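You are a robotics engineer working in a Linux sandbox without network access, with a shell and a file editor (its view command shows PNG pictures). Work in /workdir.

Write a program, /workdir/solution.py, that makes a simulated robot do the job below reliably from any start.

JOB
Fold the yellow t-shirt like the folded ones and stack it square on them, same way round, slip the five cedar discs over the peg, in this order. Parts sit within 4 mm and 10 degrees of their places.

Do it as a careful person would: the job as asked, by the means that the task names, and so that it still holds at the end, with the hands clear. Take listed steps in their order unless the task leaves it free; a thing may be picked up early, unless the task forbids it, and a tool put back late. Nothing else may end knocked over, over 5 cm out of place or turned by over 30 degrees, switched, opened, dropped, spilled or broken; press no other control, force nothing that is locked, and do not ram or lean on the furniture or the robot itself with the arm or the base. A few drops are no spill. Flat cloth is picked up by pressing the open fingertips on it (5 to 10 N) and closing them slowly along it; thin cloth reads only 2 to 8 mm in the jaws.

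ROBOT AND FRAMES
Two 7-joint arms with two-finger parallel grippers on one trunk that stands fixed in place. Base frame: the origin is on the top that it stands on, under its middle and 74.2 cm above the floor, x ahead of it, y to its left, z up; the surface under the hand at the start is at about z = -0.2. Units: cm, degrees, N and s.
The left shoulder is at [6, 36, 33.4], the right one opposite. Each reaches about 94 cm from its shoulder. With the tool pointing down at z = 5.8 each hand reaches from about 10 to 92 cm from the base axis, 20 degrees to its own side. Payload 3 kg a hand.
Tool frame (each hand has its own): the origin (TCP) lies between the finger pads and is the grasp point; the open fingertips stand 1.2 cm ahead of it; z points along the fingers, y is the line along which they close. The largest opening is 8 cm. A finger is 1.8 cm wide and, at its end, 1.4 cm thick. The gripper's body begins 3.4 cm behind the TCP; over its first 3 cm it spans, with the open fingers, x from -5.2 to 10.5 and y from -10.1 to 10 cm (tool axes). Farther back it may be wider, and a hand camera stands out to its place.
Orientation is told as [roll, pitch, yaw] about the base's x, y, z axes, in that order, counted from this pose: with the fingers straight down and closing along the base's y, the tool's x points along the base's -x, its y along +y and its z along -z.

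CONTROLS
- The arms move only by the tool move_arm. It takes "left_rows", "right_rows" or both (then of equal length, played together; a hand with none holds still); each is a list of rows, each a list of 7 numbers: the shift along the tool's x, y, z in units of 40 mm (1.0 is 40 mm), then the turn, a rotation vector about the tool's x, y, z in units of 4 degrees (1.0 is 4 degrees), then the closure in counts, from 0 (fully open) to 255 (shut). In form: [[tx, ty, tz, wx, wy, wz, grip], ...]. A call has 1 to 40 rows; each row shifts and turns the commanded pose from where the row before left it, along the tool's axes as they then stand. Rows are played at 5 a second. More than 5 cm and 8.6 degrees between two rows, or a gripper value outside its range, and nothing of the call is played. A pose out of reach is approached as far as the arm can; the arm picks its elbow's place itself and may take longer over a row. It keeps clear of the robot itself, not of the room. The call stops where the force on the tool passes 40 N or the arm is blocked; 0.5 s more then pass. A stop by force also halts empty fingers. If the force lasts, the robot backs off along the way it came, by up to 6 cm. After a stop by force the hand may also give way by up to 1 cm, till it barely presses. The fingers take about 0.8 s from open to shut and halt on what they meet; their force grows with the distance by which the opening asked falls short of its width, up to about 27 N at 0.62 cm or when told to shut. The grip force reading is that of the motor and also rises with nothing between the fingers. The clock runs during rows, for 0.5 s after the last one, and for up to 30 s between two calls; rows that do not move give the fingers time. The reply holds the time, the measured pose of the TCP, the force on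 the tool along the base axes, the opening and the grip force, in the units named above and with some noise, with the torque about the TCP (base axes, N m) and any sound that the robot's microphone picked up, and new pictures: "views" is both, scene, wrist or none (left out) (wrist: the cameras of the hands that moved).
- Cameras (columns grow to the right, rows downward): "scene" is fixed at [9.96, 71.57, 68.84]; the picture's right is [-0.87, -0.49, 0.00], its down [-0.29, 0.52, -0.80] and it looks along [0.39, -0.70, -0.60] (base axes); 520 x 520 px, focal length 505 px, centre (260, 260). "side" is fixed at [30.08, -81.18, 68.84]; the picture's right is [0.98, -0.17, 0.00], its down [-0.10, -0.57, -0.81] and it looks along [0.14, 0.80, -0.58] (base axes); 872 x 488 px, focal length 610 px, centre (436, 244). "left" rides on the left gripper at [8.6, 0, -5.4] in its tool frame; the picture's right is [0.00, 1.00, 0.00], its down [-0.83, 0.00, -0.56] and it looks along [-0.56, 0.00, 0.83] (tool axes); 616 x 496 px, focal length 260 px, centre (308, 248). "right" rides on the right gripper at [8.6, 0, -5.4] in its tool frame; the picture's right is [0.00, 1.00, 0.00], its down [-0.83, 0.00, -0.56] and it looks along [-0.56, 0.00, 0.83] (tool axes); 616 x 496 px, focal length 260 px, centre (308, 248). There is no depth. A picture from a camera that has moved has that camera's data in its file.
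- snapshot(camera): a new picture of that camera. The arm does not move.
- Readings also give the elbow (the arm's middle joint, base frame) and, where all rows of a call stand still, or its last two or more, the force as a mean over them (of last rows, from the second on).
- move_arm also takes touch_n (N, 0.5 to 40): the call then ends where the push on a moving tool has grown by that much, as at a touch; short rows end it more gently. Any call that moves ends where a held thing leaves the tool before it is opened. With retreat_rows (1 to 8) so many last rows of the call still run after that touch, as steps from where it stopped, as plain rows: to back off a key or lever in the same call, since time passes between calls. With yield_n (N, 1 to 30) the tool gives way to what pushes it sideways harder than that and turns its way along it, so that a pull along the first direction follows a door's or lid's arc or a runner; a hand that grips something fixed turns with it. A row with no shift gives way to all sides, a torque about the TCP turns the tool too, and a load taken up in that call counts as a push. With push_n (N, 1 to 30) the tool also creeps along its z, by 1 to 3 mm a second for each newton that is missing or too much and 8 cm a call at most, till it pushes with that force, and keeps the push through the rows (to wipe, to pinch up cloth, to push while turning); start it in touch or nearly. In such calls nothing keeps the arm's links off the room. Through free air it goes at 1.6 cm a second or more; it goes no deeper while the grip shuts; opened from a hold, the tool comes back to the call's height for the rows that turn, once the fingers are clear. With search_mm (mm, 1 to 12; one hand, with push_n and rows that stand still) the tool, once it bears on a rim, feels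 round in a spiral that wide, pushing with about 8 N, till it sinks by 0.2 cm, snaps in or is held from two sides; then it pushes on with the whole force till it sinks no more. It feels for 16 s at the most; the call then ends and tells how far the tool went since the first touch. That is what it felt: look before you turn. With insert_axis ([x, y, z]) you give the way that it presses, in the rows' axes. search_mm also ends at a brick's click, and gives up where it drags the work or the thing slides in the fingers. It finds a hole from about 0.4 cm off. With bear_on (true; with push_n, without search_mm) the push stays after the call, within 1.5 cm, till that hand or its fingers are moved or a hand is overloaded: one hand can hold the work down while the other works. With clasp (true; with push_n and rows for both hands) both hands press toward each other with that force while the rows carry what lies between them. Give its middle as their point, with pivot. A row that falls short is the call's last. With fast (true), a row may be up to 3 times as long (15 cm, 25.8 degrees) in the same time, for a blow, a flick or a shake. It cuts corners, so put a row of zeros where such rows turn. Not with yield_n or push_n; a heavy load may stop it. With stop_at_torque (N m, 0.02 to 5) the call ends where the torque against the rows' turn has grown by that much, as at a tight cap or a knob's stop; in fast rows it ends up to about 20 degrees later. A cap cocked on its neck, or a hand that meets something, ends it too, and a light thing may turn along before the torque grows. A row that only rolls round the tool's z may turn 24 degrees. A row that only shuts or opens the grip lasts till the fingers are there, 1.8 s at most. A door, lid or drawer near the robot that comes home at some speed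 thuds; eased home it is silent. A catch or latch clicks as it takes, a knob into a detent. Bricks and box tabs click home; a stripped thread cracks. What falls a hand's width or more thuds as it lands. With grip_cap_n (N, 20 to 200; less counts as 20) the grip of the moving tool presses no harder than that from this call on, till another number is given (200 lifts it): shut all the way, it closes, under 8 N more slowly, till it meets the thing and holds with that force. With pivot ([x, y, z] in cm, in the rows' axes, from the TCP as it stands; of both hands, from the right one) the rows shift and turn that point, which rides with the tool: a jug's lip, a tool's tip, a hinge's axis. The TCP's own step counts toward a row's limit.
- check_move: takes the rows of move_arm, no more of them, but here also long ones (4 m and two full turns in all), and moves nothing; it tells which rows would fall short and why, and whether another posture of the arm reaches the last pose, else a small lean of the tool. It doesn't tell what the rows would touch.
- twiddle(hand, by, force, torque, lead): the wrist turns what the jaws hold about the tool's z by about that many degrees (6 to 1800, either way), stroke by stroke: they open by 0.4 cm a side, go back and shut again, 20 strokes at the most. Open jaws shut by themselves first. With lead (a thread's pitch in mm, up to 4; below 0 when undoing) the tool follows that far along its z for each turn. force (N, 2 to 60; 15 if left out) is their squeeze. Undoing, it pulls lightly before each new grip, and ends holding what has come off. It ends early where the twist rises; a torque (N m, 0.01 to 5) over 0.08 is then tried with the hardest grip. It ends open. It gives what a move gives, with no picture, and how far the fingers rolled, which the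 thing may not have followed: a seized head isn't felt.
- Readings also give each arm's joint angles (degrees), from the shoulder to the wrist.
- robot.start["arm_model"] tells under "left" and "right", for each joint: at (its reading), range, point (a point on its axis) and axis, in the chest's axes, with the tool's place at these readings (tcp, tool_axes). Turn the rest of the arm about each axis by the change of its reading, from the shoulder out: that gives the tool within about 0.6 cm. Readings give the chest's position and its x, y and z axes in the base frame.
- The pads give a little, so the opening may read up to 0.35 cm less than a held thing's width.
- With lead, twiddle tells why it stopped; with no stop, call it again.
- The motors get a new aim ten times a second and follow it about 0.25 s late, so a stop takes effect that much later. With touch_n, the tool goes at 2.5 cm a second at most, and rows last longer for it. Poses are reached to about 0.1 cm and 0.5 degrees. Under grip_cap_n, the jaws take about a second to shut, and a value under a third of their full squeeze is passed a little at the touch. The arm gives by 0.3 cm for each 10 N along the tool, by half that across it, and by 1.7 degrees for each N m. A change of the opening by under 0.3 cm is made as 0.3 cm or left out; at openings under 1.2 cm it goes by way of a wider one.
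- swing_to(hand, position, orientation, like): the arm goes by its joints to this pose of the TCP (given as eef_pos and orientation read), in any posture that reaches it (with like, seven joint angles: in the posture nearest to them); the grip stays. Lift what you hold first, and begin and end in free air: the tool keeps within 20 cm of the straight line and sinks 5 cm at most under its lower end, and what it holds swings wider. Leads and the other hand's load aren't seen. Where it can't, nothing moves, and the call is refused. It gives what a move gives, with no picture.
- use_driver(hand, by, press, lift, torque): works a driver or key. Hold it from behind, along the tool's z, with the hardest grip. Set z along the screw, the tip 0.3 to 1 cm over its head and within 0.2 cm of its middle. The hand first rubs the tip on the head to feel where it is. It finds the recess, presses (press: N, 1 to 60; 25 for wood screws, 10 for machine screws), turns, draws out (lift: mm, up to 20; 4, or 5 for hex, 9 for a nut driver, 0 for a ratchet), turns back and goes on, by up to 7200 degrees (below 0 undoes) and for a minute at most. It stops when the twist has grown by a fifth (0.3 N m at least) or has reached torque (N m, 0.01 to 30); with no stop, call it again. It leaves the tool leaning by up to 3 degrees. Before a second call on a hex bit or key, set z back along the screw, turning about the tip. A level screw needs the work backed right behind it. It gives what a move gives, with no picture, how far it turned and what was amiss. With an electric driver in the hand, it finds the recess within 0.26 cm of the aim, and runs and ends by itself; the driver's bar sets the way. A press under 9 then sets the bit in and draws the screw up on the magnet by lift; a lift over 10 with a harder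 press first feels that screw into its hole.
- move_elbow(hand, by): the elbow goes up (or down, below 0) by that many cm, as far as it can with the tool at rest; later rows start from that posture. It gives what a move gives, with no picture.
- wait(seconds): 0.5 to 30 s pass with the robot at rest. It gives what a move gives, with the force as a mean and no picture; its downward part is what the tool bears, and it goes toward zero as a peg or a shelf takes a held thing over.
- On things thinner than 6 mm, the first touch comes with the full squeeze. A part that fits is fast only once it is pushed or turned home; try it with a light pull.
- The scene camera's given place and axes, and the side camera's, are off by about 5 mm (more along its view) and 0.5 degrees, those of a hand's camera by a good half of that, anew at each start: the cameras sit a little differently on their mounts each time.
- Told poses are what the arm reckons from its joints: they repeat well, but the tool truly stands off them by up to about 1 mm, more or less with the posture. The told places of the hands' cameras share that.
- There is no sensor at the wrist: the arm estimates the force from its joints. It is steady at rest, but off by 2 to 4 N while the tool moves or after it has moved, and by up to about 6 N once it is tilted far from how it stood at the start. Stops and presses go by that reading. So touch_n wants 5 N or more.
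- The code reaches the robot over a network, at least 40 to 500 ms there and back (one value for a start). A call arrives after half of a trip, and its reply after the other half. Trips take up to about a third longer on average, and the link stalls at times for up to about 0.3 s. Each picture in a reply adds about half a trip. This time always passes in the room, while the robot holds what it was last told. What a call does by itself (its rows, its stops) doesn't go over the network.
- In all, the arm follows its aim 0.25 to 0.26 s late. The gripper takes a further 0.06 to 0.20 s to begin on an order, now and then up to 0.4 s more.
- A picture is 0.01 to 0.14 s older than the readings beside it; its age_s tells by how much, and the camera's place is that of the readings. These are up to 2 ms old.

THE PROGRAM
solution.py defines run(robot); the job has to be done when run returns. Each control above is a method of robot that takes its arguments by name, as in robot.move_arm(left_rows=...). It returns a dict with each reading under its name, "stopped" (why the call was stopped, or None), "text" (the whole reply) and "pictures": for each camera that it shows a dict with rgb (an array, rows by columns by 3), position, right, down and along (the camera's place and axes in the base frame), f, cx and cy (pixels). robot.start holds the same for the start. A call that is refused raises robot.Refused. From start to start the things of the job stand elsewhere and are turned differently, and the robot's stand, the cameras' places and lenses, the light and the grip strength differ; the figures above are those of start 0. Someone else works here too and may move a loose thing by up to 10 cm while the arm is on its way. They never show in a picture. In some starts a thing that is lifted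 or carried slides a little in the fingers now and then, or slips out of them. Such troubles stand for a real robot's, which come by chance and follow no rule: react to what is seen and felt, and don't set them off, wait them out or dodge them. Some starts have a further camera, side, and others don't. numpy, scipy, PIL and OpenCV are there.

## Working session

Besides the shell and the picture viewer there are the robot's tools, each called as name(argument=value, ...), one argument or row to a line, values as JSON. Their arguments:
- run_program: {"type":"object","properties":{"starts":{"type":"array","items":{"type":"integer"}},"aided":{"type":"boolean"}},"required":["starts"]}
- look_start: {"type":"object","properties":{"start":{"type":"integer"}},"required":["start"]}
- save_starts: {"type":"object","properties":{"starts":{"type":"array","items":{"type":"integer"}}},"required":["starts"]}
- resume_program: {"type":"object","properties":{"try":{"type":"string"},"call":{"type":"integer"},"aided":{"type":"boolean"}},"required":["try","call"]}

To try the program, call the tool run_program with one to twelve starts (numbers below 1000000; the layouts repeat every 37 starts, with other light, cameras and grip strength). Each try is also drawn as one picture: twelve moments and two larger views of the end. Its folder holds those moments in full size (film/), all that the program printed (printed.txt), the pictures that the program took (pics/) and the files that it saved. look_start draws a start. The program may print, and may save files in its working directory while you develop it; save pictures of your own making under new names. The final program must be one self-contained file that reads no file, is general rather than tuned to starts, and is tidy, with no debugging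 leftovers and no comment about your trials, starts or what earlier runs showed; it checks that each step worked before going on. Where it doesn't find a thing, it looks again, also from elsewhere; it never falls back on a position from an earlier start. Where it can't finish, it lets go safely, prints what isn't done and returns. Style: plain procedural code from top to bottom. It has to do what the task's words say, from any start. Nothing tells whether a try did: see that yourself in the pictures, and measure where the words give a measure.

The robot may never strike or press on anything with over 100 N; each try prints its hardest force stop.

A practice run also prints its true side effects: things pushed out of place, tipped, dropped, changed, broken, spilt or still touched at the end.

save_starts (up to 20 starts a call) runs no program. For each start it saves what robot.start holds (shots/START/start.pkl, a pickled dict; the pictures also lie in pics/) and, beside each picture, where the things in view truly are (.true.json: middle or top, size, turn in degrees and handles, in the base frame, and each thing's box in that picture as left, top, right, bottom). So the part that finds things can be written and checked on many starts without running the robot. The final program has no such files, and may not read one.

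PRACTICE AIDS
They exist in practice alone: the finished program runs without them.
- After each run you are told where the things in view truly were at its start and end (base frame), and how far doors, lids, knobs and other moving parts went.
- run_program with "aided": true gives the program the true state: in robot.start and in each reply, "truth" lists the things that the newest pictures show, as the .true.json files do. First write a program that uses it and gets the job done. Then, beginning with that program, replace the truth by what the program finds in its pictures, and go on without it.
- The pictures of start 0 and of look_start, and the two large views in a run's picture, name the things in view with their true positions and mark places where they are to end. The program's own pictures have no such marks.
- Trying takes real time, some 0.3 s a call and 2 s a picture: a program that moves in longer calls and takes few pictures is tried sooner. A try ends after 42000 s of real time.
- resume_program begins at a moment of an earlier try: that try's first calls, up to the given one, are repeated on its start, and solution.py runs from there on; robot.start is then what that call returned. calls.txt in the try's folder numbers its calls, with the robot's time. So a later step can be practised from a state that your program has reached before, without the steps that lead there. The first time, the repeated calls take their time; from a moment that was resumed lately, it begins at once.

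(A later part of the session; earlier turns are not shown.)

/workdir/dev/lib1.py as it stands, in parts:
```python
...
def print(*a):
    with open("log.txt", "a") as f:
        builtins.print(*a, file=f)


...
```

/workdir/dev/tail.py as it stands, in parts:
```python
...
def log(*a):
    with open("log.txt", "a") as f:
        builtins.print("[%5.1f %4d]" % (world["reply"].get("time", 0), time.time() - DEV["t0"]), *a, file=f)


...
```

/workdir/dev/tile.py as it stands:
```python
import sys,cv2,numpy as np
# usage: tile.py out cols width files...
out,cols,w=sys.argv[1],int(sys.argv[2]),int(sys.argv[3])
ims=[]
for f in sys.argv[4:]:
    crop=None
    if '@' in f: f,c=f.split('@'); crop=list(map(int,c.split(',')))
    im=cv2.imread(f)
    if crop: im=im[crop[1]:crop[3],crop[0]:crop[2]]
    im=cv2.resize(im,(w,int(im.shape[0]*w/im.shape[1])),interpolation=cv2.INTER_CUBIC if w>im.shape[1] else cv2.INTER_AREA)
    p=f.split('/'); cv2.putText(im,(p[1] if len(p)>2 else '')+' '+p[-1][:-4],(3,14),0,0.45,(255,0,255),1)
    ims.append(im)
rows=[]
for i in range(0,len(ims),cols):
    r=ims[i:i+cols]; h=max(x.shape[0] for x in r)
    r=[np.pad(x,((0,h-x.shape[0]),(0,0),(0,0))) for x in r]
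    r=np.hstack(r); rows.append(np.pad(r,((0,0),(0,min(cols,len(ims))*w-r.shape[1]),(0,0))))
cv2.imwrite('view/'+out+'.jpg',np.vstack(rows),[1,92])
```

```bash
cd /workdir; for s in 407 409 413 416 420; do echo "=== $s"; grep -v -e "find_peg" -e "touch " -e stretched -e "pinch True" -e survey -e trail_out runs/024_start$s/log.txt | cut -c1-230 | sed -e 's/ \[[-0-9, ]*\]$//' | awk '/look o/{printf "\n%s", $0; next} /  fit |MOVE/{sub(/^\[[^]]*\] */,""); printf " | %s", $0; next} {printf "\n      %s", $0}'; echo; done
```

```text
=== 407

[  9.5    8] look o01 area 310 whole (0.21, 9.5)
[ 41.2   33] look o02 area 316 whole (0.21, 10.0)
[ 70.7  318] look o03 area 546 whole (0.37, 5.8) | fit 1.35 face 1 | MOVE sleeves+1L cost 0 (106>98) run -33 
[109.9  602] look o04 area 1041 whole (0.68, 2.5) | fit 0.25 face 0 | MOVE diagonal-1L cost 4 (127>130) run -28 
[153.0  803] look o05 area 970 whole (0.64, 2.4) | fit 0.43 face 1 | MOVE edge+1L cost 0 (85>96) run 41 
      [167.9  831]    remark: ['stopped in row 5 (right hand): the held thing left the tool'] [1.47, 1.28] [[33, 55, 7, 87, 14, 32, -70], [-21, 35, 8, 124, 24, 26, -121]]
[192.7  946] look o06 area 1391 whole (0.92, 2.3) | fit 0.39 face -1 | MOVE edge-1L cost 4 (99>117) run -37 
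[233.8 1139] look o07 area 1374 whole (0.89, 2.4) | fit 0.40 face 1 | MOVE crease+1L cost 2 (121>123) run 36 
[272.4 1300] look o08 area 1149 CUT (0.76, 2.3)
[274.9 1303] look o09 area 1153 whole (0.76, 2.3) | MOVE fold cost 0 (123>123) run -17 
      [303.7 1468]    fold_second_side 33.307064487598105
[318.5 1479] look o10 area 787 whole (0.52, 3.0) | MOVE fold cost 0 (34>96) run 21 
      [329.7 1486]    remark: ['left hand short: row 4 (row 4: the arm would meet the other arm; short by 2.2 cm and 0.0 degrees)'] [6.98, 7.0] [[3, 69, 56, 81, -43, 60, -84], [-4, 23, 30, 154, 40, -13, -52]]
      [360.5 1898]    GO FAILED {'left': ([66.9, 28.9, 7.4, -83.6, 13.8, 14.1], [65.4, 28.7, 7.3, -83.6, 13.8, 14.1], 9.5, [31.0, 53.7, 44.9]), 'right': ([68.4, 17.2, 7.5, 96.6, 14.9, -13.1], [65.3, 16.7, 7.3, 96.5, 14.8, -13.1], -4.2, 
      [362.0 1908]    stack_on_pile True
[371.0 1915] look o11 area 460 whole (0.29, 9.3)
      [371.0 1915] FINAL fault 2.8 at [-0.1, 0.3] 8.5 size [23.9, 22.0] fill 0.87 {'top_z': 8.8} [[-6.0, -5.2], [-5.2, 4.1], [-3.2, 2.1], [-6.2, 0.9], [-11.0, 0.0]]
=== 409

[  7.7    8] look o01 area 303 whole (0.21, 9.9)
[ 36.1   32] look o02 area 306 whole (0.21, 10.0)
[ 63.4  337] look o03 area 587 whole (0.4, 3.8) | fit 1.08 face 1 | MOVE sleeves+1L cost 1 (102>106) run -32 Lhand-0.2@14
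[106.4  709] look o04 area 995 whole (0.68, 2.7) | fit 0.26 face 0 | MOVE diagonal-1L cost 0 (139>120) run -33 
[145.6  883] look o05 area 979 whole (0.67, 2.4) | fit 0.23 face -1 | MOVE edge-1L cost 0 (74>111) run -42 
[187.9 1085] look o06 area 1301 whole (0.87, 2.4) | fit 0.29 face 1 | MOVE crease+1L cost 1 (107>107) run 36 
[223.8 1229] look o07 area 1110 whole (0.74, 3.4) | MOVE fold cost 0 (106>106) run -17 
      [245.1 1330]    fold_second_side 14.704553776359743
[259.0 1342] look o08 area 686 whole (0.46, 3.9) | MOVE fold cost 0 (16>99) run 21 
      [291.8 1831]    stack_on_pile True
[301.6 1839] look o09 area 380 whole (0.26, 9.9)
      [301.6 1839] FINAL fault 1.2 at [-0.4, 1.4] 6.0 size [23.1, 19.1] fill 0.86 {'top_z': 9.8} [[-5.5, -0.1], [-6.5, 5.5], [-4.4, -0.7], [-4.2, 1.5], [-11.4, 1.2]]
=== 413

      [ 13.1   12]    REFUSED [-21.4, 44.2, 41.5] [0.0, 24.2, -98.0] it found no way there; nothing moved
      [ 17.9   16]    REFUSED [-21.4, 44.2, 41.5] [0.0, 24.2, -98.0] it found no way there; nothing moved
      [ 26.5   23]    remark: ['right hand short: row 31 (row 31: the arm would meet the other arm; short by 1.9 cm and 7.0 degrees)'] [8.0, 8.0] [[14, -24, 0, 142, 0, 62, -46], [135, -16, -40, 134, -26, 38, -15]]
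      [ 29.0   25]    remark: ["right hand short: row 2 (row 2: the arm would meet the robot's body; short by 1.9 cm and 7.0 degrees)"] [8.0, 8.0] [[14, -24, 0, 142, 0, 62, -46], [135, -16, -40, 134, -26, 38, -15]]
      [ 31.9   27]    remark: ['right hand short: row 2 (row 2: the arm would meet the other arm; short by 1.9 cm and 7.0 degrees)'] [8.0, 8.0] [[14, -24, 0, 142, 0, 62, -46], [161, -28, -62, 132, -44, 45, -3]]
      [ 31.9   27]    GO FAILED {'right': ([-21.4, 44.2, 41.5, 262.0, -3.4, -24.0], [3.0, 18.3, 37.2, 127.4, -3.3, -23.9], -2.6, [19.0, -32.9, 63.2])}
      [ 31.9   27]    SWING FAILED right [-21.4, 44.2, 41.5, 262.0, -3.4, -24.0] -2.6 None
      [ 31.9   27]    REFUSED [-21.4, 44.2, 41.5] [0.0, 24.2, -98.0] it found no way there; nothing moved
      [ 38.6   32]    REFUSED [-21.4, 44.2, 41.5] [0.0, 24.2, -98.0] it found no way there; nothing moved
      [ 47.3   38]    remark: ['right hand short: row 31 (row 31: the arm would meet the other arm; short by 1.9 cm and 7.0 degrees)'] [8.0, 8.0] [[14, -24, 0, 142, 0, 62, -46], [135, -16, -40, 134, -26, 38, -16]]
      [ 49.8   40]    remark: ["right hand short: row 2 (row 2: the arm would meet the robot's body; short by 1.9 cm and 7.0 degrees)"] [8.0, 8.0] [[14, -24, 0, 142, 0, 62, -46], [134, -16, -39, 134, -26, 38, -15]]
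      [ 52.8   43]    remark: ['right hand short: row 2 (row 2: the arm would meet the other arm; short by 1.8 cm and 7.0 degrees)'] [8.0, 8.0] [[14, -24, 0, 142, 0, 62, -46], [161, -28, -62, 132, -45, 45, -3]]
      [ 52.8   43]    GO FAILED {'right': ([-21.4, 44.2, 41.5, 262.0, -3.4, -24.0], [3.0, 18.2, 37.3, 128.0, -3.3, -23.9], -2.6, [19.1, -32.9, 63.1])}
      [ 52.8   43]    SWING FAILED right [-21.4, 44.2, 41.5, 262.0, -3.4, -24.0] -2.6 None
      [ 52.8   44]    REFUSED [3.4, 40.7, 41.5] [0.0, 24.2, -98.0] it found no way there; nothing moved
      [ 60.0   50]    REFUSED [3.4, 40.7, 41.5] [0.0, 24.2, -98.0] it found no way there; nothing moved
      [ 69.2   57]    remark: ['right hand short: row 39 (row 39: the arm would meet the other arm; short by 1.2 cm and 6.0 degrees)'] [8.0, 8.0] [[14, -24, 0, 142, 0, 62, -46], [69, 2, 16, 116, -2, 38, -102]]
      [ 71.6   59]    remark: ['right hand short: row 2 (row 2: the arm would meet the other arm; short by 1.1 cm and 5.0 degrees)'] [8.0, 8.0] [[14, -24, 0, 142, 0, 62, -46], [69, 2, 17, 115, -3, 39, -102]]
      [ 76.0   62]    remark: ['right hand short: row 2 (row 2: the arm would meet the other arm; short by 1.1 cm and 5.0 degrees)'] [8.0, 8.0] [[14, -24, 0, 142, 0, 62, -46], [5, 36, 93, 112, -52, 54, -72]]
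      [ 76.0   62]    GO FAILED {'right': ([3.4, 40.7, 41.5, 262.0, -3.4, -24.0], [11.6, 27.4, 39.2, 189.1, -3.3, -24.0], -8.1, [23.6, -26.2, 59.1])}
      [ 76.0   62]    SWING FAILED right [3.4, 40.7, 41.5, 262.0, -3.4, -24.0] -8.1 None
      [ 76.0   62]    REFUSED [3.4, 40.7, 41.5] [0.0, 24.2, -98.0] it found no way there; nothing moved
      [ 83.1   68]    REFUSED [3.4, 40.7, 41.5] [0.0, 24.2, -98.0] it found no way there; nothing moved
      [ 92.1   74]    remark: ['right hand short: row 39 (row 39: the arm would meet the other arm; short by 1.1 cm and 5.0 degrees)'] [8.0, 8.0] [[14, -24, 0, 142, 0, 62, -46], [69, 2, 17, 115, -3, 39, -102]]
      [ 94.5   76]    remark: ['right hand short: row 2 (row 2: the arm would meet the other arm; short by 1.0 cm and 5.0 degrees)'] [8.0, 8.0] [[14, -24, 0, 142, 0, 62, -46], [68, 2, 17, 116, -3, 38, -103]]
      [ 96.9   78]    remark: ['right hand short: row 2 (row 2: the arm would meet the other arm; short by 1.2 cm and 6.0 degrees)'] [8.0, 8.0] [[14, -24, 0, 142, 0, 62, -46], [68, 2, 17, 116, -3, 38, -102]]
      [ 96.9   78]    GO FAILED {'right': ([3.4, 40.7, 41.5, 262.0, -3.4, -24.0], [11.6, 27.3, 39.2, 189.0, -3.2, -24.1], -8.1, [7.0, -26.9, 64.8])}
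      [ 96.9   78]    SWING FAILED right [3.4, 40.7, 41.5, 262.0, -3.4, -24.0] -8.1 None
      [ 96.9   79]    REFUSED [-34.6, 58.1, 41.5] [0.0, 24.2, -98.0] it found no way there; nothing moved
      [105.7   85]    REFUSED [-34.6, 58.1, 41.5] [0.0, 24.2, -98.0] it found no way there; nothing moved
      [113.2   91]    remark: ["right hand short: row 25 (row 25: the arm would meet the robot's body; short by 1.0 cm and 3.0 degrees)"] [8.0, 8.0] [[14, -24, 0, 142, 0, 62, -46], [126, -16, -32, 137, -22, 35, 23]]
      [116.2   93]    remark: ['right hand short: row 2 (row 2: the arm would meet the other arm; short by 1.1 cm and 3.0 degrees)'] [8.0, 8.0] [[14, -24, 0, 142, 0, 62, -46], [152, -18, -55, 132, -33, 39, 24]]
      [118.5   95]    remark: ['right hand short: row 1 (row 1: the arm would meet the other arm; short by 0.4 cm and 1.0 degrees)'] [8.0, 8.0] [[14, -24, 0, 142, 0, 62, -46], [159, -20, -61, 131, -37, 40, 25]]
      [118.5   95]    GO FAILED {'right': ([-34.6, 58.1, 41.5, 262.0, -3.4, -24.0], [1.7, 19.6, 36.2, 95.6, -3.1, -24.1], -19.9, [15.0, -31.7, 64.5])}
      [118.5   95]    SWING FAILED right [-34.6, 58.1, 41.5, 262.0, -3.4, -24.0] -19.9 None
      [118.5   95]    REFUSED [-34.6, 58.1, 41.5] [0.0, 24.2, -98.0] it found no way there; nothing moved
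      [125.1  101]    REFUSED [-34.6, 58.1, 41.5] [0.0, 24.2, -98.0] it found no way there; nothing moved
      [132.6  107]    remark: ["right hand short: row 25 (row 25: the arm would meet the robot's body; short by 1.2 cm and 4.0 degrees)"] [8.0, 8.0] [[14, -24, 0, 142, 0, 62, -46], [125, -16, -32, 137, -23, 35, 24]]
      [135.8  109]    remark: ['right hand short: row 3 (row 3: the arm would meet the other arm; short by 1.2 cm and 4.0 degrees)'] [8.0, 8.0] [[14, -24, 0, 142, 0, 62, -46], [152, -18, -55, 132, -33, 39, 25]]
      [138.2  111]    remark: ['right hand short: row 1 (row 1: the arm would meet the other arm; short by 0.4 cm and 1.0 degrees)'] [8.0, 8.0] [[14, -24, 0, 142, 0, 62, -46], [159, -20, -61, 131, -37, 40, 26]]
      [138.2  111]    GO FAILED {'right': ([-34.6, 58.1, 41.5, 262.0, -3.4, -24.0], [1.7, 19.6, 36.1, 95.3, -3.6, -23.9], -19.9, [14.9, -31.7, 64.5])}
      [138.2  111]    SWING FAILED right [-34.6, 58.1, 41.5, 262.0, -3.4, -24.0] -19.9 None
      [138.2  113]    REFUSED [-32.7, 35.7, 41.5] [0.0, 24.2, -98.0] it found no way there; nothing moved
      [145.4  118]    REFUSED [-32.7, 35.7, 41.5] [0.0, 24.2, -98.0] it found no way there; nothing moved
      [151.9  122]    remark: ["right hand short: row 26 (row 26: the arm would meet the robot's body; short by 1.5 cm and 6.0 degrees)"] [8.0, 8.0] [[14, -24, 0, 142, 0, 62, -46], [68, -37, 26, 154, 18, 37, -10]]
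      [154.5  125]    remark: ["right hand short: row 2 (row 2: the arm would meet the robot's body; short by 1.7 cm and 6.0 degrees)"] [8.0, 8.0] [[14, -24, 0, 142, 0, 62, -46], [76, -36, 18, 155, 10, 35, -5]]
      [158.3  128]    remark: ["right hand short: row 2 (row 2: the arm would meet the robot's body; short by 1.5 cm and 6.0 degrees)"] [8.0, 8.0] [[14, -24, 0, 142, 0, 62, -46], [146, -50, -47, 150, -55, 55, 42]]
      [158.3  128]    GO FAILED {'right': ([-32.7, 35.7, 41.5, 262.0, -3.4, -24.0], [3.7, 6.8, 36.0, 91.4, -3.0, -24.0], -0.3, [26.3, -42.2, 58.2])}
      [158.3  128]    SWING FAILED right [-32.7, 35.7, 41.5, 262.0, -3.4, -24.0] -0.3 None
      [158.3  128]    REFUSED [-32.7, 35.7, 41.5] [0.0, 24.2, -98.0] it found no way there; nothing moved
      [164.7  133]    REFUSED [-32.7, 35.7, 41.5] [0.0, 24.2, -98.0] it found no way there; nothing moved
      [171.2  138]    remark: ["right hand short: row 26 (row 26: the arm would meet the robot's body; short by 1.7 cm and 6.0 degrees)"] [8.0, 8.0] [[14, -24, 0, 142, 0, 62, -46], [68, -37, 26, 154, 19, 37, -11]]
      [173.7  140]    remark: ["right hand short: row 2 (row 2: the arm would meet the robot's body; short by 1.7 cm and 6.0 degrees)"] [8.0, 8.0] [[14, -24, 0, 142, 0, 62, -46], [76, -35, 18, 155, 10, 35, -4]]
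      [177.5  144]    remark: ["right hand short: row 2 (row 2: the arm would meet the robot's body; short by 1.5 cm and 6.0 degrees)"] [8.0, 8.0] [[14, -24, 0, 142, 0, 62, -46], [146, -49, -47, 150, -55, 55, 41]]
      [177.5  144]    GO FAILED {'right': ([-32.7, 35.7, 41.5, 262.0, -3.4, -24.0], [3.7, 6.8, 36.0, 91.3, -3.3, -23.7], -0.3, [26.1, -42.2, 58.4])}
      [177.5  144]    SWING FAILED right [-32.7, 35.7, 41.5, 262.0, -3.4, -24.0] -0.3 None
[191.0  157] look o01 area 312 whole (0.22, 9.7)
      [212.0  175]    REFUSED [2.5, 37.9, 34.8] [-0.0, 28.2, 106.5] it found no way there; nothing moved
      [217.6  179]    REFUSED [2.5, 37.9, 34.8] [-0.0, 28.2, 106.5] it found no way there; nothing moved
      [223.3  183]    remark: ["left hand short: row 22 (row 22: the arm would meet the robot's body; short by 0.9 cm and 8.0 degrees)"] [8.0, 8.0] [[-46, -88, 24, 174, 49, 106, -89], [-51, -29, 0, 147, 0, 63, -81]]
      [225.7  185]    remark: ["left hand short: row 2 (row 2: the arm would meet the robot's body; short by 0.9 cm and 8.0 degrees)"] [8.0, 8.0] [[-46, -88, 24, 174, 49, 106, -89], [-51, -29, 0, 147, 0, 63, -81]]
      [228.2  187]    remark: ["left hand short: row 2 (row 2: the arm would meet the robot's body; short by 0.9 cm and 8.0 degrees)"] [8.0, 8.0] [[-46, -88, 24, 174, 49, 106, -89], [-51, -29, 0, 147, 0, 63, -81]]
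      [228.2  187]    GO FAILED {'left': ([2.5, 37.9, 34.8, -253.5, -8.0, 27.0], [26.0, 30.7, 32.2, -49.6, -7.9, 26.9], -8.8, [-13.2, 11.0, 41.9])}
      [228.2  187]    SWING FAILED left [2.5, 37.9, 34.8, -253.5, -8.0, 27.0] -8.8 None
      [228.2  187]    REFUSED [2.5, 37.9, 34.8] [-0.0, 28.2, 106.5] it found no way there; nothing moved
      [235.0  193]    REFUSED [2.5, 37.9, 34.8] [-0.0, 28.2, 106.5] it found no way there; nothing moved
      [240.5  197]    remark: ["left hand short: row 21 (row 21: the arm would meet the robot's body; short by 0.4 cm and 3.0 degrees)"] [8.0, 8.0] [[-47, -88, 24, 174, 50, 106, -87], [-51, -29, 0, 147, 0, 63, -81]]
      [242.7  199]    remark: ["left hand short: row 1 (row 1: the arm would meet the robot's body; short by 0.4 cm and 3.0 degrees)"] [8.0, 8.0] [[-47, -88, 24, 174, 50, 106, -87], [-51, -29, 0, 147, 0, 63, -81]]
      [245.0  201]    remark: ["left hand short: row 1 (row 1: the arm would meet the robot's body; short by 0.4 cm and 3.0 degrees)"] [8.0, 8.0] [[-47, -88, 24, 174, 50, 106, -87], [-51, -29, 0, 147, 0, 63, -81]]
      [245.0  201]    GO FAILED {'left': ([2.5, 37.9, 34.8, -253.5, -8.0, 27.0], [26.2, 30.6, 32.1, -47.7, -7.9, 27.0], -8.8, [-13.0, 10.9, 42.1])}
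      [245.0  201]    SWING FAILED left [2.5, 37.9, 34.8, -253.5, -8.0, 27.0] -8.8 None
[251.4  208] look o02 area 315 whole (0.22, 10.1)
[282.3  533] look o03 area 460 whole (0.31, 5.8) | fit 1.45 face 0 | MOVE sleeves+1L cost 2 (94>95) run -32 Lpole1.0@14 arms-0.1@14
[355.0  884] look o04 area 1111 whole (0.74, 3.0) | fit 0.22 face 0 | MOVE diagonal+1R cost 2 (57>87) run -33 Lpole1.0@14
[396.5 1090] look o05 area 934 whole (0.63, 2.8) | fit 0.45 face 1 | MOVE edge-1R cost 88 (145>87) run 36 Rself0.6@10 arms-1.0@2
      [410.0 1106]    REFUSED [20.4, -27.1, 16.6] [-0.0, 22.0, -34.2] it found no way there; nothing moved
      [413.3 1109]    REFUSED [20.4, -27.1, 16.6] [-0.0, 22.0, -34.2] it found no way there; nothing moved
      [420.7 1113]    remark: ["left hand short: row 2 (row 2: the arm would meet the robot's body; short by 1.3 cm and 0.0 degrees)"] [2.96, 3.0] [[49, 46, 31, 88, -8, 68, 45], [4, 10, -18, 142, 13, 45, -170]]
      [423.0 1115]    remark: ["left hand short: row 1 (row 1: the arm would meet the robot's body; short by 1.3 cm and 0.0 degrees)"] [2.96, 3.0] [[49, 46, 31, 88, -8, 68, 45], [4, 10, -18, 142, 13, 45, -170]]
      [425.9 1117]    remark: ["left hand short: row 1 (row 1: the arm would meet the robot's body; short by 1.3 cm and 0.0 degrees)"] [2.96, 3.0] [[30, 63, 61, 86, -37, 76, 61], [4, 10, -18, 142, 13, 45, -170]]
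      [425.9 1117]    GO FAILED {'left': ([20.4, -27.1, 4.4, -34.2, 18.2, -12.4], [20.2, -27.1, 11.9, -34.2, 18.1, -12.3], -2.4, [28.3, 14.7, 44.2]), 'right': ([46.3, -44.7, 4.4, 145.8, 14.4, -9.8], [46.3, -44.8, 10.5, 145.7, 14.3, -9.7
      [425.9 1117]    pinch False [('left', 2.96, 0.1, 12.3, 1.4), ('right', 3.0, 0.1, 10.8, 0.3)]
      [428.9 1119]    give_up_hold False
[438.7 1126] look o06 area 934 whole (0.63, 2.8) | fit 0.45 face 1 | MOVE edge-1R cost 94 (145>86) run 36 Rself0.8@10 arms-1.1@2
      [448.3 1137]    REFUSED [20.4, -27.0, 16.6] [0.0, 22.0, -34.9] it found no way there; nothing moved
      [451.7 1139]    REFUSED [20.4, -27.0, 16.6] [0.0, 22.0, -34.9] it found no way there; nothing moved
      [458.7 1144]    remark: ["left hand short: row 2 (row 2: the arm would meet the robot's body; short by 1.1 cm and 0.0 degrees)"] [2.98, 2.94] [[55, 44, 24, 87, -3, 68, 41], [6, 10, -20, 143, 13, 44, -170]]
      [460.9 1146]    remark: ["left hand short: row 1 (row 1: the arm would meet the robot's body; short by 1.3 cm and 0.0 degrees)"] [2.98, 2.94] [[55, 44, 24, 87, -3, 68, 41], [6, 10, -20, 143, 13, 44, -170]]
      [463.8 1148]    remark: ["left hand short: row 1 (row 1: the arm would meet the robot's body; short by 1.2 cm and 0.0 degrees)"] [2.98, 2.94] [[32, 60, 56, 86, -33, 74, 58], [6, 10, -19, 143, 14, 43, -171]]
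      [463.8 1148]    GO FAILED {'left': ([20.4, -27.0, 4.4, -34.9, 18.0, -12.6], [20.4, -27.1, 11.7, -35.0, 18.0, -12.5], -2.4, [27.3, 14.3, 45.3]), 'right': ([46.3, -45.1, 4.4, 145.1, 13.3, -9.3], [46.3, -45.1, 10.4, 145.5, 13.0, -9.3
      [463.8 1148]    pinch False [('left', 2.98, 0.1, 12.1, 0.8), ('right', 2.94, 0.0, 10.8, -1.0)]
      [466.3 1150]    give_up_hold False
[476.1 1157] look o07 area 933 whole (0.63, 2.8) | fit 0.45 face 1 | MOVE edge-1R cost 84 (145>86) run 36 Rself1.1@10 arms-1.0@2
      [485.7 1168]    REFUSED [20.5, -27.0, 16.6] [0.0, 22.0, -35.0] it found no way there; nothing moved
      [489.0 1171]    REFUSED [20.5, -27.0, 16.6] [0.0, 22.0, -35.0] it found no way there; nothing moved
      [495.9 1175]    remark: ["left hand short: row 2 (row 2: the arm would meet the robot's body; short by 1.3 cm and 0.0 degrees)"] [3.06, 2.96] [[56, 44, 22, 87, -1, 68, 40], [7, 10, -20, 143, 14, 43, -170]]
      [498.2 1176]    remark: ["left hand short: row 1 (row 1: the arm would meet the robot's body; short by 1.2 cm and 0.0 degrees)"] [3.06, 2.96] [[56, 44, 22, 87, -2, 68, 40], [7, 10, -20, 143, 14, 43, -170]]
      [500.9 1178]    remark: ["left hand short: row 1 (row 1: the arm would meet the robot's body; short by 1.3 cm and 0.0 degrees)"] [3.06, 2.96] [[41, 52, 43, 87, -19, 70, 50], [7, 10, -20, 143, 14, 43, -170]]
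      [500.9 1178]    GO FAILED {'left': ([20.5, -27.0, 4.4, -35.0, 18.0, -12.6], [20.4, -27.0, 11.8, -35.0, 18.2, -12.6], -2.3, [23.9, 13.2, 48.3]), 'right': ([46.3, -45.0, 4.4, 145.0, 13.1, -9.2], [46.3, -45.0, 10.6, 144.8, 13.2, -9.3
      [500.9 1178]    pinch False [('left', 3.06, 0.1, 12.1, 0.2), ('right', 2.96, 0.1, 11.0, 0.2)]
      [503.5 1180]    give_up_hold False
[513.0 1187] look o08 area 934 whole (0.63, 2.8) | fit 0.44 face 1 | MOVE sleeves+1L cost 1 (62>87) run -33 Rlim1.2@14
[559.7 1380] look o09 area 1098 whole (0.74, 3.9) | fit 0.33 face 0 | MOVE diagonal-1L cost 30 (134>87) run 33 arms0.5@8 Rtip-0.1@2
      [596.0 1452]    pinch False [('left', 0.38, 36.3, 1.4, 5.2), ('right', 0.0, 22.2, 1.6, 6.7)]
      [600.1 1475]    give_up_hold False
[609.2 1482] look o10 area 1099 whole (0.75, 3.8) | fit 0.28 face 0 | MOVE diagonal-1L cost 26 (133>86) run 32 arms0.5@8 Rtip0.0@2
=== 416

[  8.5    8] look o01 area 302 whole (0.21, 9.8)
[ 45.2   39] look o02 area 313 whole (0.21, 10.1)
[ 73.1  311] look o03 area 435 whole (0.31, 6.4) | MOVE sleeves+1L cost 2 (88>91) run -33 arms-1.9@14
[145.2  744] look o04 area 1006 whole (0.69, 3.3) | fit 0.22 face 0 | MOVE sleeves+1R cost 9 (93>88) run -33 arms-0.4@14
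[185.7  951] look o05 area 1052 whole (0.72, 2.3) | fit 0.27 face 0 | MOVE diagonal-1L cost 5 (117>84) run -33 
[235.6 1138] look o06 area 952 whole (0.65, 2.6) | fit 0.18 face -1 | MOVE diagonal-1L cost 1 (80>86) run -33 
      [258.6 1210]    pinch False [('left', 0.0, 22.2, 1.8, 6.8), ('right', 0.34, 39.0, 1.4, 6.8)]
      [262.0 1248]    give_up_hold False
[270.4 1254] look o07 area 956 whole (0.66, 2.1) | fit 0.18 face -1 | MOVE diagonal-1L cost 1 (79>85) run -33 
      [294.3 1329]    pinch False [('left', 0.0, 27.0, 1.8, 7.0), ('right', 0.34, 39.4, 1.4, 4.7)]
      [297.9 1373]    give_up_hold False
[307.0 1380] look o08 area 955 whole (0.66, 2.0) | fit 0.18 face -1 | MOVE sleeves-1L cost 2 (119>89) run -33 Lpole1.1@14 Rlim1.2@14 arms-1.3@14
[353.3 1560] look o09 area 1140 whole (0.79, 2.4) | fit 0.13 face 0 | MOVE sleeves+1R cost 4 (86>88) run -33 Lpole0.9@14 arms0.7@14
[398.3 1811] look o10 area 1136 whole (0.78, 2.4) | fit 0.28 face 0 | MOVE sleeves+1R cost 2 (89>89) run -33 arms0.9@14
=== 420

[  8.4    9] look o01 area 308 whole (0.21, 9.3)
[ 40.0   34] look o02 area 313 whole (0.21, 10.1)
[ 75.7  419] look o03 area 477 whole (0.33, 6.5) | fit 1.24 face 0 | MOVE sleeves+1L cost 1 (98>87) run -33 
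[130.4  832] look o04 area 1069 whole (0.71, 3.4) | fit 0.32 face 0 | MOVE diagonal-1L cost 0 (125>123) run -33 
[178.7 1048] look o05 area 960 whole (0.65, 2.8) | fit 0.24 face 1 | MOVE edge+1L cost 3 (77>91) run 38 arms1.2@10
[225.8 1275] look o06 area 1331 whole (0.88, 2.4) | fit 0.29 face 1 | MOVE crease+1L cost 10 (93>97) run 35 Lhand1.1@14 Rtip1.0@14
[268.7 1437] look o07 area 1084 whole (0.72, 3.0)
      [268.7 1437]    fold_second_side None
[268.7 1438] look o08 area 1079 whole (0.72, 3.0) | fit 0.33 face 1 | MOVE crease-1L cost 33 (98>116) run -34 
[313.2 1597] look o09 area 1081 whole (0.73, 3.3) | MOVE fold cost 21 (119>119) run 17 Ltip0.6@2
      [339.2 1750]    pinch False [('left', 0.0, 6.7, 2.0, 5.7), ('right', 0.35, 3.4, 1.5, 8.5)]
      [343.3 1793]    give_up_hold False
      [343.3 1793]    fold_second_side None
[350.8 1801] look o10 area 1077 whole (0.73, 3.3) | fit 0.36 face 1 | MOVE crease+1L cost 12 (121>96) run 37 Ltip0.8@2
      [375.2 1916]    pinch False [('left', 0.0, 7.6, 2.0, 5.5), ('right', 0.32, 32.1, 1.6, 6.6)]
      [378.4 1939]    give_up_hold False
[386.3 1947] look o11 area 1066 whole (0.72, 3.3) | fit 0.37 face 1 | MOVE crease+1L cost 15 (121>96) run 36 Ltip0.6@2
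      [405.3 1996]    pinch False [('left', 0.0, 22.8, 2.0, 6.1), ('right', 0.32, 31.5, 1.6, 8.0)]
      [408.6 2022]    give_up_hold False
[416.4 2030] look o12 area 1069 whole (0.72, 3.2) | fit 0.37 face 1 | MOVE crease+1L cost 13 (121>95) run 36 Ltip0.7@2
      [435.9 2083]    pinch False [('left', 0.0, 21.1, 2.0, 4.9), ('right', 0.34, 31.9, 1.5, 6.4)]
      [439.1 2107]    give_up_hold False
```

```bash
cd /workdir && cat > dev/lg.py <<'EOF'
# compact log: lg.py run starts...
import sys,re,glob
run=sys.argv[1]
for s in sys.argv[2:] or [d.split('start')[1] for d in sorted(glob.glob('/workdir/runs/%s_start*'%run))]:
    out=[];last=None
    for l in open(glob.glob('/workdir/runs/%s_start%s*/log.txt'%(run,s))[0]):
        l=l.split('] ',1)[-1].strip()
        if re.match(r'find_peg|touch|stretched|pinch True|survey True|trail_out|give_up|discs|lower|plan_grasp|locate_peg True|fetch_disc True|grip_centred True|stack_on_pile True|fold_second_side [-\d]|GO FAILED',l): continue
        if l.startswith('look'): l='\n'+l.split()[1]+(' CUT' if 'CUT' in l else '')
        elif l.startswith('fit'): l='e'+l[4:].replace(' face ','/')
        elif l.startswith('MOVE'): l=re.sub(r' \[[-\d, ]*\]$','',l[5:]).replace('cost ','c').replace('run ','r').strip()
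        elif l.startswith('remark'):
            m=re.search(r"(\w+) hand short: row (\d+) \(row \d+: (.*?);",l)
            l='{%s:%s}'%(m[1][0],m[3].replace('the arm would meet ','')[:22]) if m else '{'+l[10:60]+'}'
        elif l.startswith('REFUSED'): l='REF'
        elif l.startswith('SWING'): l='SWINGFAIL'
        elif l.startswith('pinch'): l='MISS'+str([(h[0],g,z) for h,g,_,z,*_ in eval(l[12:])]).replace(' ','').replace("'",'')
        else: l=l.split(" [[")[0][:110]
        if l!=last: out.append(l)
        last=l
    print('==',s,re.sub(r'\no\d+ (?=\n)','',' '.join(out)))
EOF
python3 dev/lg.py 024 421 424 428 431 435 436 439; python3 dev/tile.py out 1 900 runs/024_start{407,409,421,428,439}/final1.png
```

```text
== 421 
o03 e1.52/0 sleeves+1L c0 (131>123) r-33 
o04 e0.23/0 diagonal+1R c0 (87>122) r-33 
o05 CUT 
o06 e0.20/-1 edge+1R c5 (166>107) r-38 Ltip1.1@2 MISS[(l,0.35,2.2),(r,0.0,1.6)] 
o07 CUT 
o08 e0.21/-1 edge+1R c4 (166>134) r-37 {stopped in row 7 (left hand): the force on the too} 
o09 e0.32/1 crease-1R c9 (140>69) r36 
o10 fold c2 (71>71) r-17 
o11 fold c6 (160>121) r21 
o12 FINAL fault 2.8 at [-0.7, 0.7] 1.5 size [24.7, 21.9] fill 0.85 {'top_z': 8.5}
== 424 
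o03 sleeves+1L c0 (78>127) r-33 
o04 e0.24/0 diagonal-1L c1 (167>109) r-33 
o05 e0.24/-1 edge-1L c3 (64>130) r-39 
o06 e0.31/-1 edge-1L c4 (131>131) r-38 
o07 e0.27/-1 edge-1L c3 (135>117) r-42 Rtip1.0@2 
o08 e0.29/-1 edge-1L c3 (125>130) r-38 
o09 e0.30/-1 diagonal+1L c0 (88>107) r-33 
o10 e0.23/1 diagonal+1L c1 (101>105) r-33
== 428 
o03 e1.34/1 sleeves+1L c4 (109>111) r-30 
o04 e0.27/0 diagonal+1R c2 (82>117) r-31 Lhand0.3@14 
o05 e0.73/0 edge-1R c3 (186>90) r39 Rlim0.9@10 
o06 e0.26/-1 edge-1R c2 (93>99) r40 
o07 e0.30/1 crease+1R c15 (101>81) r-34 {r:joint 6, 7 at its end } 
o08 CUT 
o09 fold c1 (80>80) r17 
o10 fold c4 (170>99) r21 arms1.2@4 
o11 FINAL fault 2.1 at [0.1, 0.7] -0.5 size [22.7, 21.3] fill 0.86 {'top_z': 9.0}
== 431 
o01 {stopped in row 13 (right hand): the force on the t} REF {l:the arm is stretched} SWINGFAIL REF {l:the arm is stretched} SWINGFAIL 
o03 e1.28/0 sleeves+1L c1 (79>83) r-31 Llim-3.2@8 Lreach1.1@8 {l:the arm is stretched} 
o04 e1.37/1 sleeves+1L c3 (85>82) r-31 Llim-6.7@8 arms0.5@14 {l:the arm is stretched} 
o05 e1.24/0 
o06 e1.46/1 sleeves+1L c2 (84>82) r-30 Llim-4.9@8 {l:the arm is stretched} 
o07 e1.62/0 sleeves+1L c1 (79>83) r-31 Llim-49.4@14 {l:the arm is stretched} 
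o08 e1.41/1 
o09 e1.30/0 sleeves+1L c0 (76>82) r-32 Llim-51.4@14 MISS[(l,0.34,1.4),(r,0.0,1.4)] 
o10 e1.56/0 sleeves+1L c0 (76>82) r-32 Llim-6.0@8 {l:the arm is stretched}
== 435 
o03 e1.26/0 sleeves+1L c4 (85>84) r-33 Rlim0.9@14 
o04 e0.20/0 diagonal+1L c86 (120>174) r24 Lhand1.0@14 arms1.2@6 Rtip1.0@14 {l:the other arm} 
o05 e1.13/0 sleeves+1L c1 (94>87) r-33 Lhand1.3@14 
o06 e0.29/0 sleeves+1L c1 (119>88) r-33 arms-0.0@14 
o07 e0.44/0 
o08 e1.38/0 sleeves+1L c1 (92>89) r-33 
o09 e0.34/0 diagonal-1L c10 (120>108) r-31 arms1.1@14 Ltip1.2@13 
o10 e0.21/-1 edge-1L c6 (64>87) r-38 Llim-0.1@8
== 436 REF {l:the other arm} 
o02 {stopped in row 4 (right hand): the force on the to} 
o03 sleeves+1L c10 (111>134) r-33 Rlim1.1@14 arms-0.2@13 {l:the other arm} 
o04 e0.30/0 edge+1R c9 (131>149) r-38 {l:the robot's body} 
o05 e1.02/0 sleeves+1L c6 (104>127) r-33 {l:the robot's body} 
o06 sleeves+1L c7 (116>132) r-33 Rlim0.5@14 arms-2.6@14 {l:the robot's body} {r:the other arm} 
o07 e1.26/0 
o08 e1.06/0 sleeves+1L c11 (101>128) r-33 Lhand0.5@2 Rlim1.2@14 arms-0.5@14 {stopped in row 11 (right hand): the held thing lef} 
o09 sleeves+1L c7 (121>132) r-33 Rlim0.4@14 arms-3.8@12 
o10 e0.37/-1 edge+1R c5 (90>142) r-38 arms0.6@14 {l:the robot's body}
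== 439 
o03 sleeves+1L c1 (96>105) r-33 Rlim1.3@14 arms0.4@14 
o04 CUT 
o05 e0.32/0 diagonal+1R c0 (83>99) r-32 Lhand1.1@14 
o06 e0.26/-1 edge+1R c2 (146>104) r-40 Llim-1.1@8 
o07 e0.35/1 crease-1R c26 (105>80) r33 
o08 fold c1 (81>81) r-17 
o09 fold c12 (172>89) r20 Lpole1.3@0 arms0.7@4 {the left wrist leant on something, up to 6 N'] [7.} 
o10 FINAL fault 1.8 at [0.7, -0.2] -1.5 size [22.7, 20.8] fill 0.88 {'top_z': 8.6}
```

View /workdir/view/out.jpg

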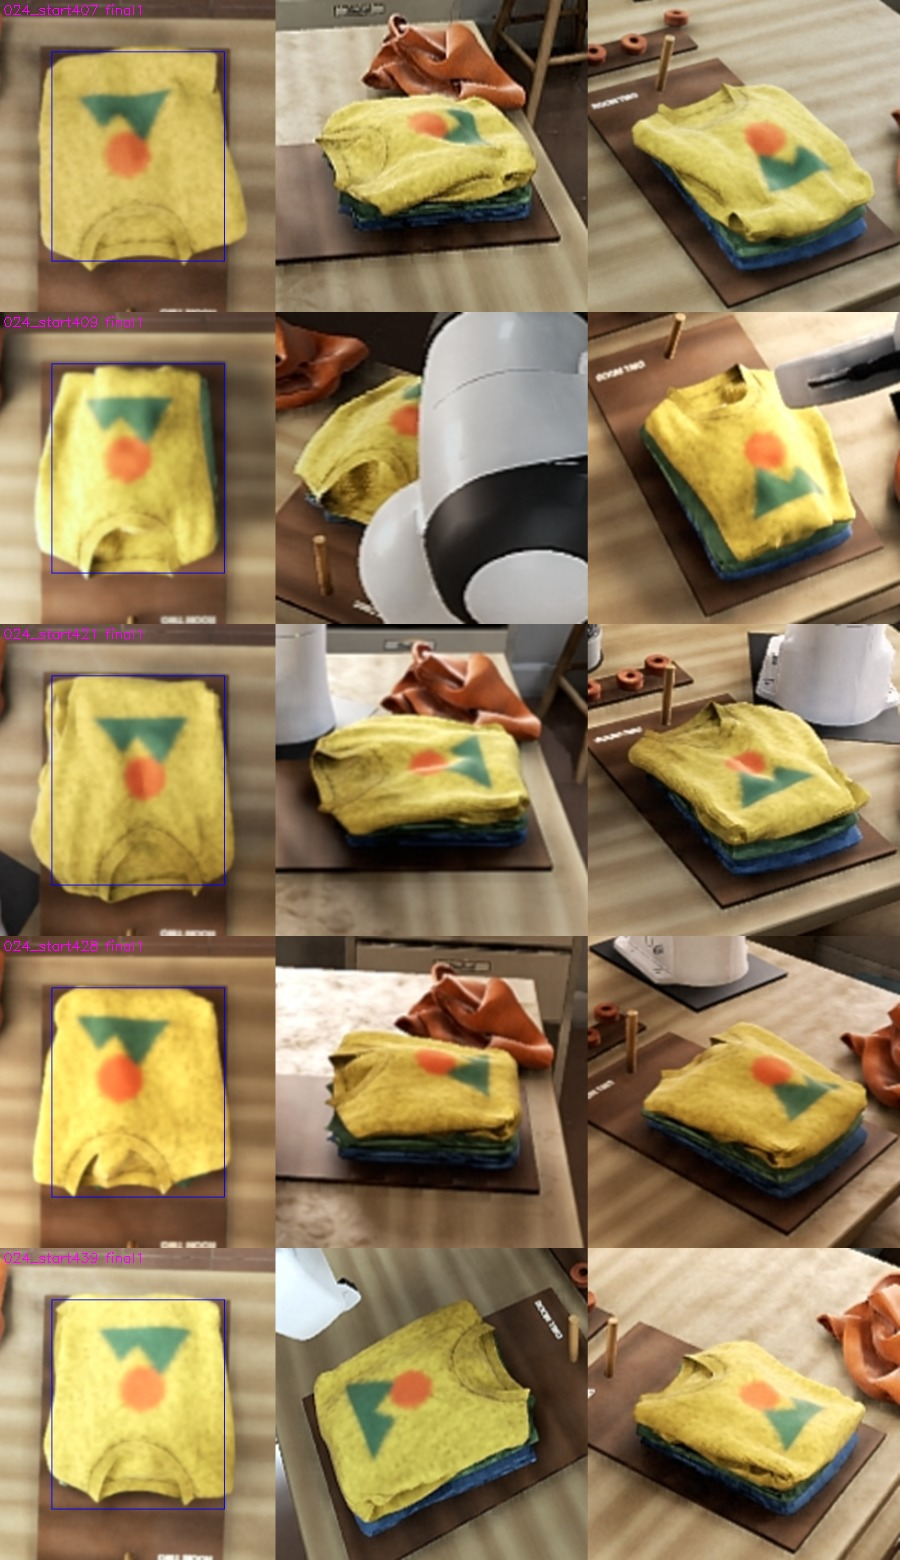

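```bash
cd /workdir && python3 dev/tile.py out 4 400 runs/024_start424/o0{5,6,7,9}.png runs/024_start416/o{04,06,09,10}.png runs/024_start420/o0{6,7,9}.png runs/024_start413/o05.png runs/024_start435/o0{4,6,7}.png runs/024_start413/o09.png; grep -h -B3 stretched runs/024_start*/log.txt | grep -e MOVE -e stretched | sed -e 's/.*MOVE \([a-z]*\).*/\1/' -e 's/.*stretched to \([0-9.]*\) of \([0-9.]*\).*/\1\/\2/' | paste -s -d' ' | python3 -c "
import sys,collections
w=sys.stdin.read().split();d=collections.defaultdict(list)
for a,b in zip(w,w[1:]):
    if a[0].isalpha() and b[0].isdigit(): d[a].append(b)
for k in d: print(k,d[k][0].split('/')[1],sorted(float(x.split('/')[0]) for x in d[k]))"
```

```text
sleeves 42.1 [33.6, 35.4, 37.9, 39.4, 39.6, 40.1, 40.1, 41.1, 41.4, 41.8, 42.0, 42.2, 42.2, 42.3, 42.8, 42.9, 43.0, 43.3, 43.3, 43.3, 43.6, 43.6, 44.3, 44.6, 45.8, 46.6, 46.8, 47.4, 50.4]
diagonal 48.4 [39.7, 40.9, 41.7, 44.0, 44.3, 44.7, 45.0, 45.5, 46.0, 46.3, 46.6, 47.2, 47.3, 48.5, 48.6, 48.7, 49.5]
edge 35.9 [31.5, 34.3, 34.4, 34.6, 34.8, 34.9, 35.2, 35.5, 35.5, 35.7, 35.8, 36.5, 36.8, 36.8, 37.0, 37.4]
crease 38.9 [36.0, 36.1, 36.1, 37.4, 37.6, 38.6, 38.6, 38.9, 39.0, 39.2]
fold 39.3 [10.6, 10.6, 10.7, 10.9, 11.3, 36.1, 36.8, 37.2, 38.9, 39.3, 39.4]Traceback (most recent call last):
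  File "<string>", line 6, in <module>
    for k in d: print(k,d[k][0].split('/')[1],sorted(float(x.split('/')[0]) for x in d[k]))
                        ~~~~~~~~~~~~~~~~~~^^^
IndexError: list index out of range
```

View /workdir/view/out.jpg

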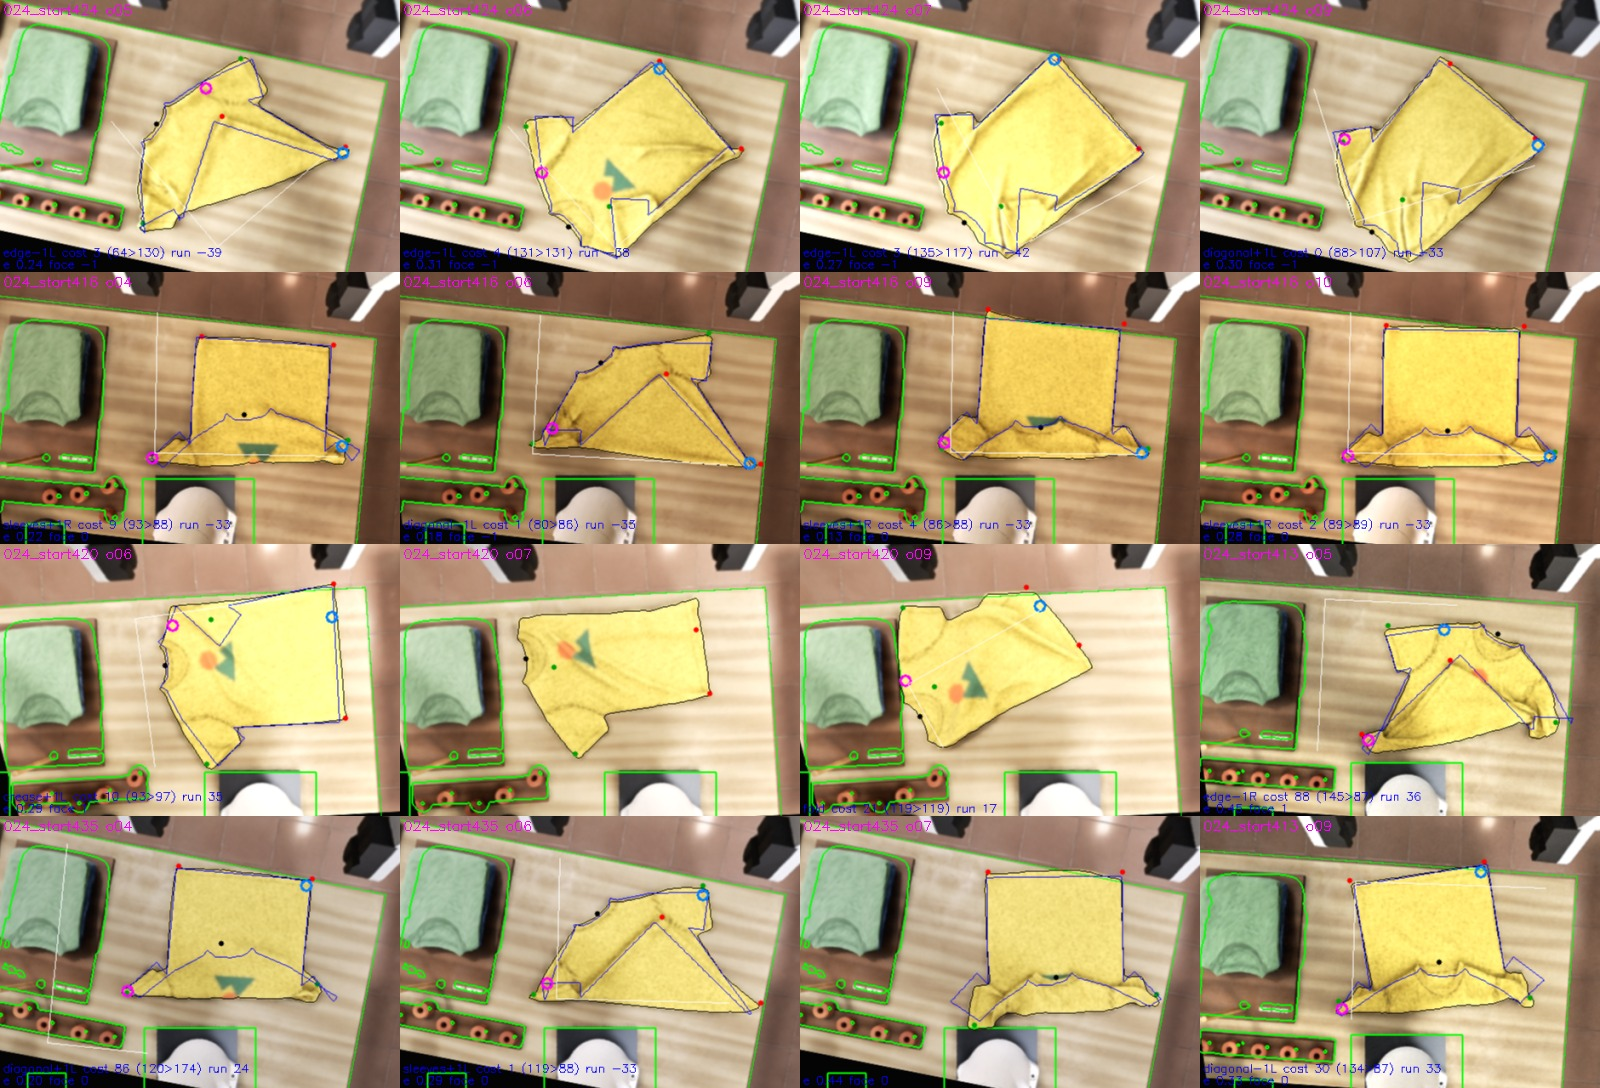

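```bash
cd /workdir && python3 dev/tile.py out 3 470 runs/024_start407/o{07,09,10}.png runs/024_start409/o0{6,7,8}.png runs/024_start421/o{09,10,11}.png runs/024_start428/o{07,09,10}.png runs/024_start439/o0{7,8,9}.png; grep -h -e "robot's body" -e "force on" -e "other arm" -e MOVE runs/024_start436/log.txt | cut -c1-260 | awk '!/row [12]:/' ; grep -h -A1 -e "force on" runs/024_start4{21,31}/log.txt | cut -c1-330
```

```text
[  4.9    3]    remark: ['left hand short: row 7 (row 7: the arm would meet the other arm; short by 1.3 cm and 0.0 degrees)'] [8.0, 8.0] [[13, 9, 10, 91, 9, 104, 24], [23, 23, 4, 88, -2, 68, 28]]
[ 54.0   85]    remark: ['stopped in row 4 (right hand): the force on the tool passed its limit at 45 N (the readings are from after the stop)'] [8.0, 2.43] [[15, -24, -1, 142, 0, 62, -46], [-5, 17, 7, 162, 43, 14, -171]]
[ 74.3  313]  MOVE sleeves+1L cost 10 (111>134) run -33 Rlim1.1@14 arms-0.2@13 [-19, 9, 10, -22, 12, 15, 21, 16, 14, 15, -1, 17]
[127.8  611]    remark: ['left hand short: row 3 (row 3: the arm would meet the other arm; short by 3.1 cm and 0.0 degrees)'] [8.0, 8.0] [[40, 31, 50, 118, -20, 69, 57], [-133, 59, 95, 160, -50, 54, -123]]
[138.1  635]  MOVE edge+1R cost 9 (131>149) run -38  [20, 12, 0, 7, 15, 17, 11, 15, 15, 20, 0, 13]
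[179.6  816]    remark: ["left hand short: row 9 (row 9: the arm would meet the robot's body; short by 1.5 cm and 0.0 degrees)"] [0.29, 0.19] [[37, -4, 51, 155, -15, 39, 70], [-5, 3, 22, 151, 32, 37, -160]]
[209.9 1036]  MOVE sleeves+1L cost 6 (104>127) run -33  [-4, 9, 4, 10, 0, 18, 32, 15, 15, 20, -1, 17]
[237.8 1229]    remark: ["left hand short: row 8 (row 8: the arm would meet the robot's body; short by 2.5 cm and 1.0 degrees)"] [0.26, 0.51] [[39, 12, 46, 147, -47, 34, 74], [-45, 5, 19, 155, 31, 37, -182]]
[270.6 1450]  MOVE sleeves+1L cost 7 (116>132) run -33 Rlim0.5@14 arms-2.6@14 [-3, 11, 18, 1, 3, 18, 19, 16, 14, 20, -1, 15]
[304.0 1707]    remark: ["left hand short: row 8 (row 8: the arm would meet the robot's body; short by 0.7 cm and 0.0 degrees)"] [0.26, 0.64] [[52, 11, 33, 146, -38, 35, 71], [-33, 9, 16, 149, 30, 37, -176]]
[325.1 1922]    remark: ['right hand short: row 14 (row 14: the arm would meet the other arm; short by 0.7 cm and 0.0 degrees)'] [7.97, 0.64] [[14, -24, 0, 142, 0, 62, -46], [-38, -36, 69, 98, 42, 92, -66]]
[366.3 2114]  MOVE sleeves+1L cost 11 (101>128) run -33 Lhand0.5@2 Rlim1.2@14 arms-0.5@14 [-10, 17, 9, 13, 2, 17, 26, 16, 15, 20, -1, 15]
[432.5 2341]  MOVE sleeves+1L cost 7 (121>132) run -33 Rlim0.4@14 arms-3.8@12 [2, 2, 7, -6, 1, 18, 22, 16, 14, 20, -1, 15]
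[475.3 2484]  MOVE edge+1R cost 5 (90>142) run -38 arms0.6@14 [-8, 14, 11, 13, 4, 16, 16, 20, 14, 16, -1, 16]
[504.0 2567]    remark: ["left hand short: row 12 (row 12: the arm would meet the robot's body; short by 2.7 cm and 0.0 degrees)"] [0.22, 0.29] [[48, 25, 39, 137, -59, 42, 98], [-38, 13, 36, 160, 47, 20, -191]]
[191.6 1003]    remark: ['stopped in row 7 (left hand): the force on the tool passed its limit at 40 N (the readings are from after the stop)'] [3.02, 3.02] []
[191.6 1003]    stretched to 34.6 of 34.6 [[0.3, 1.0, 1.0], [0.4, 0.9, 2.2]]
--
[ 21.0   16]    remark: ['stopped in row 13 (right hand): the force on the tool passed its limit at 42 N (the readings are from after the stop)'] [8.0, 3.01] []
[ 21.0   16]    touch True z 1.22 [39.98, -32.05] [-0.2, 0.9, 1.5] 3.01
```

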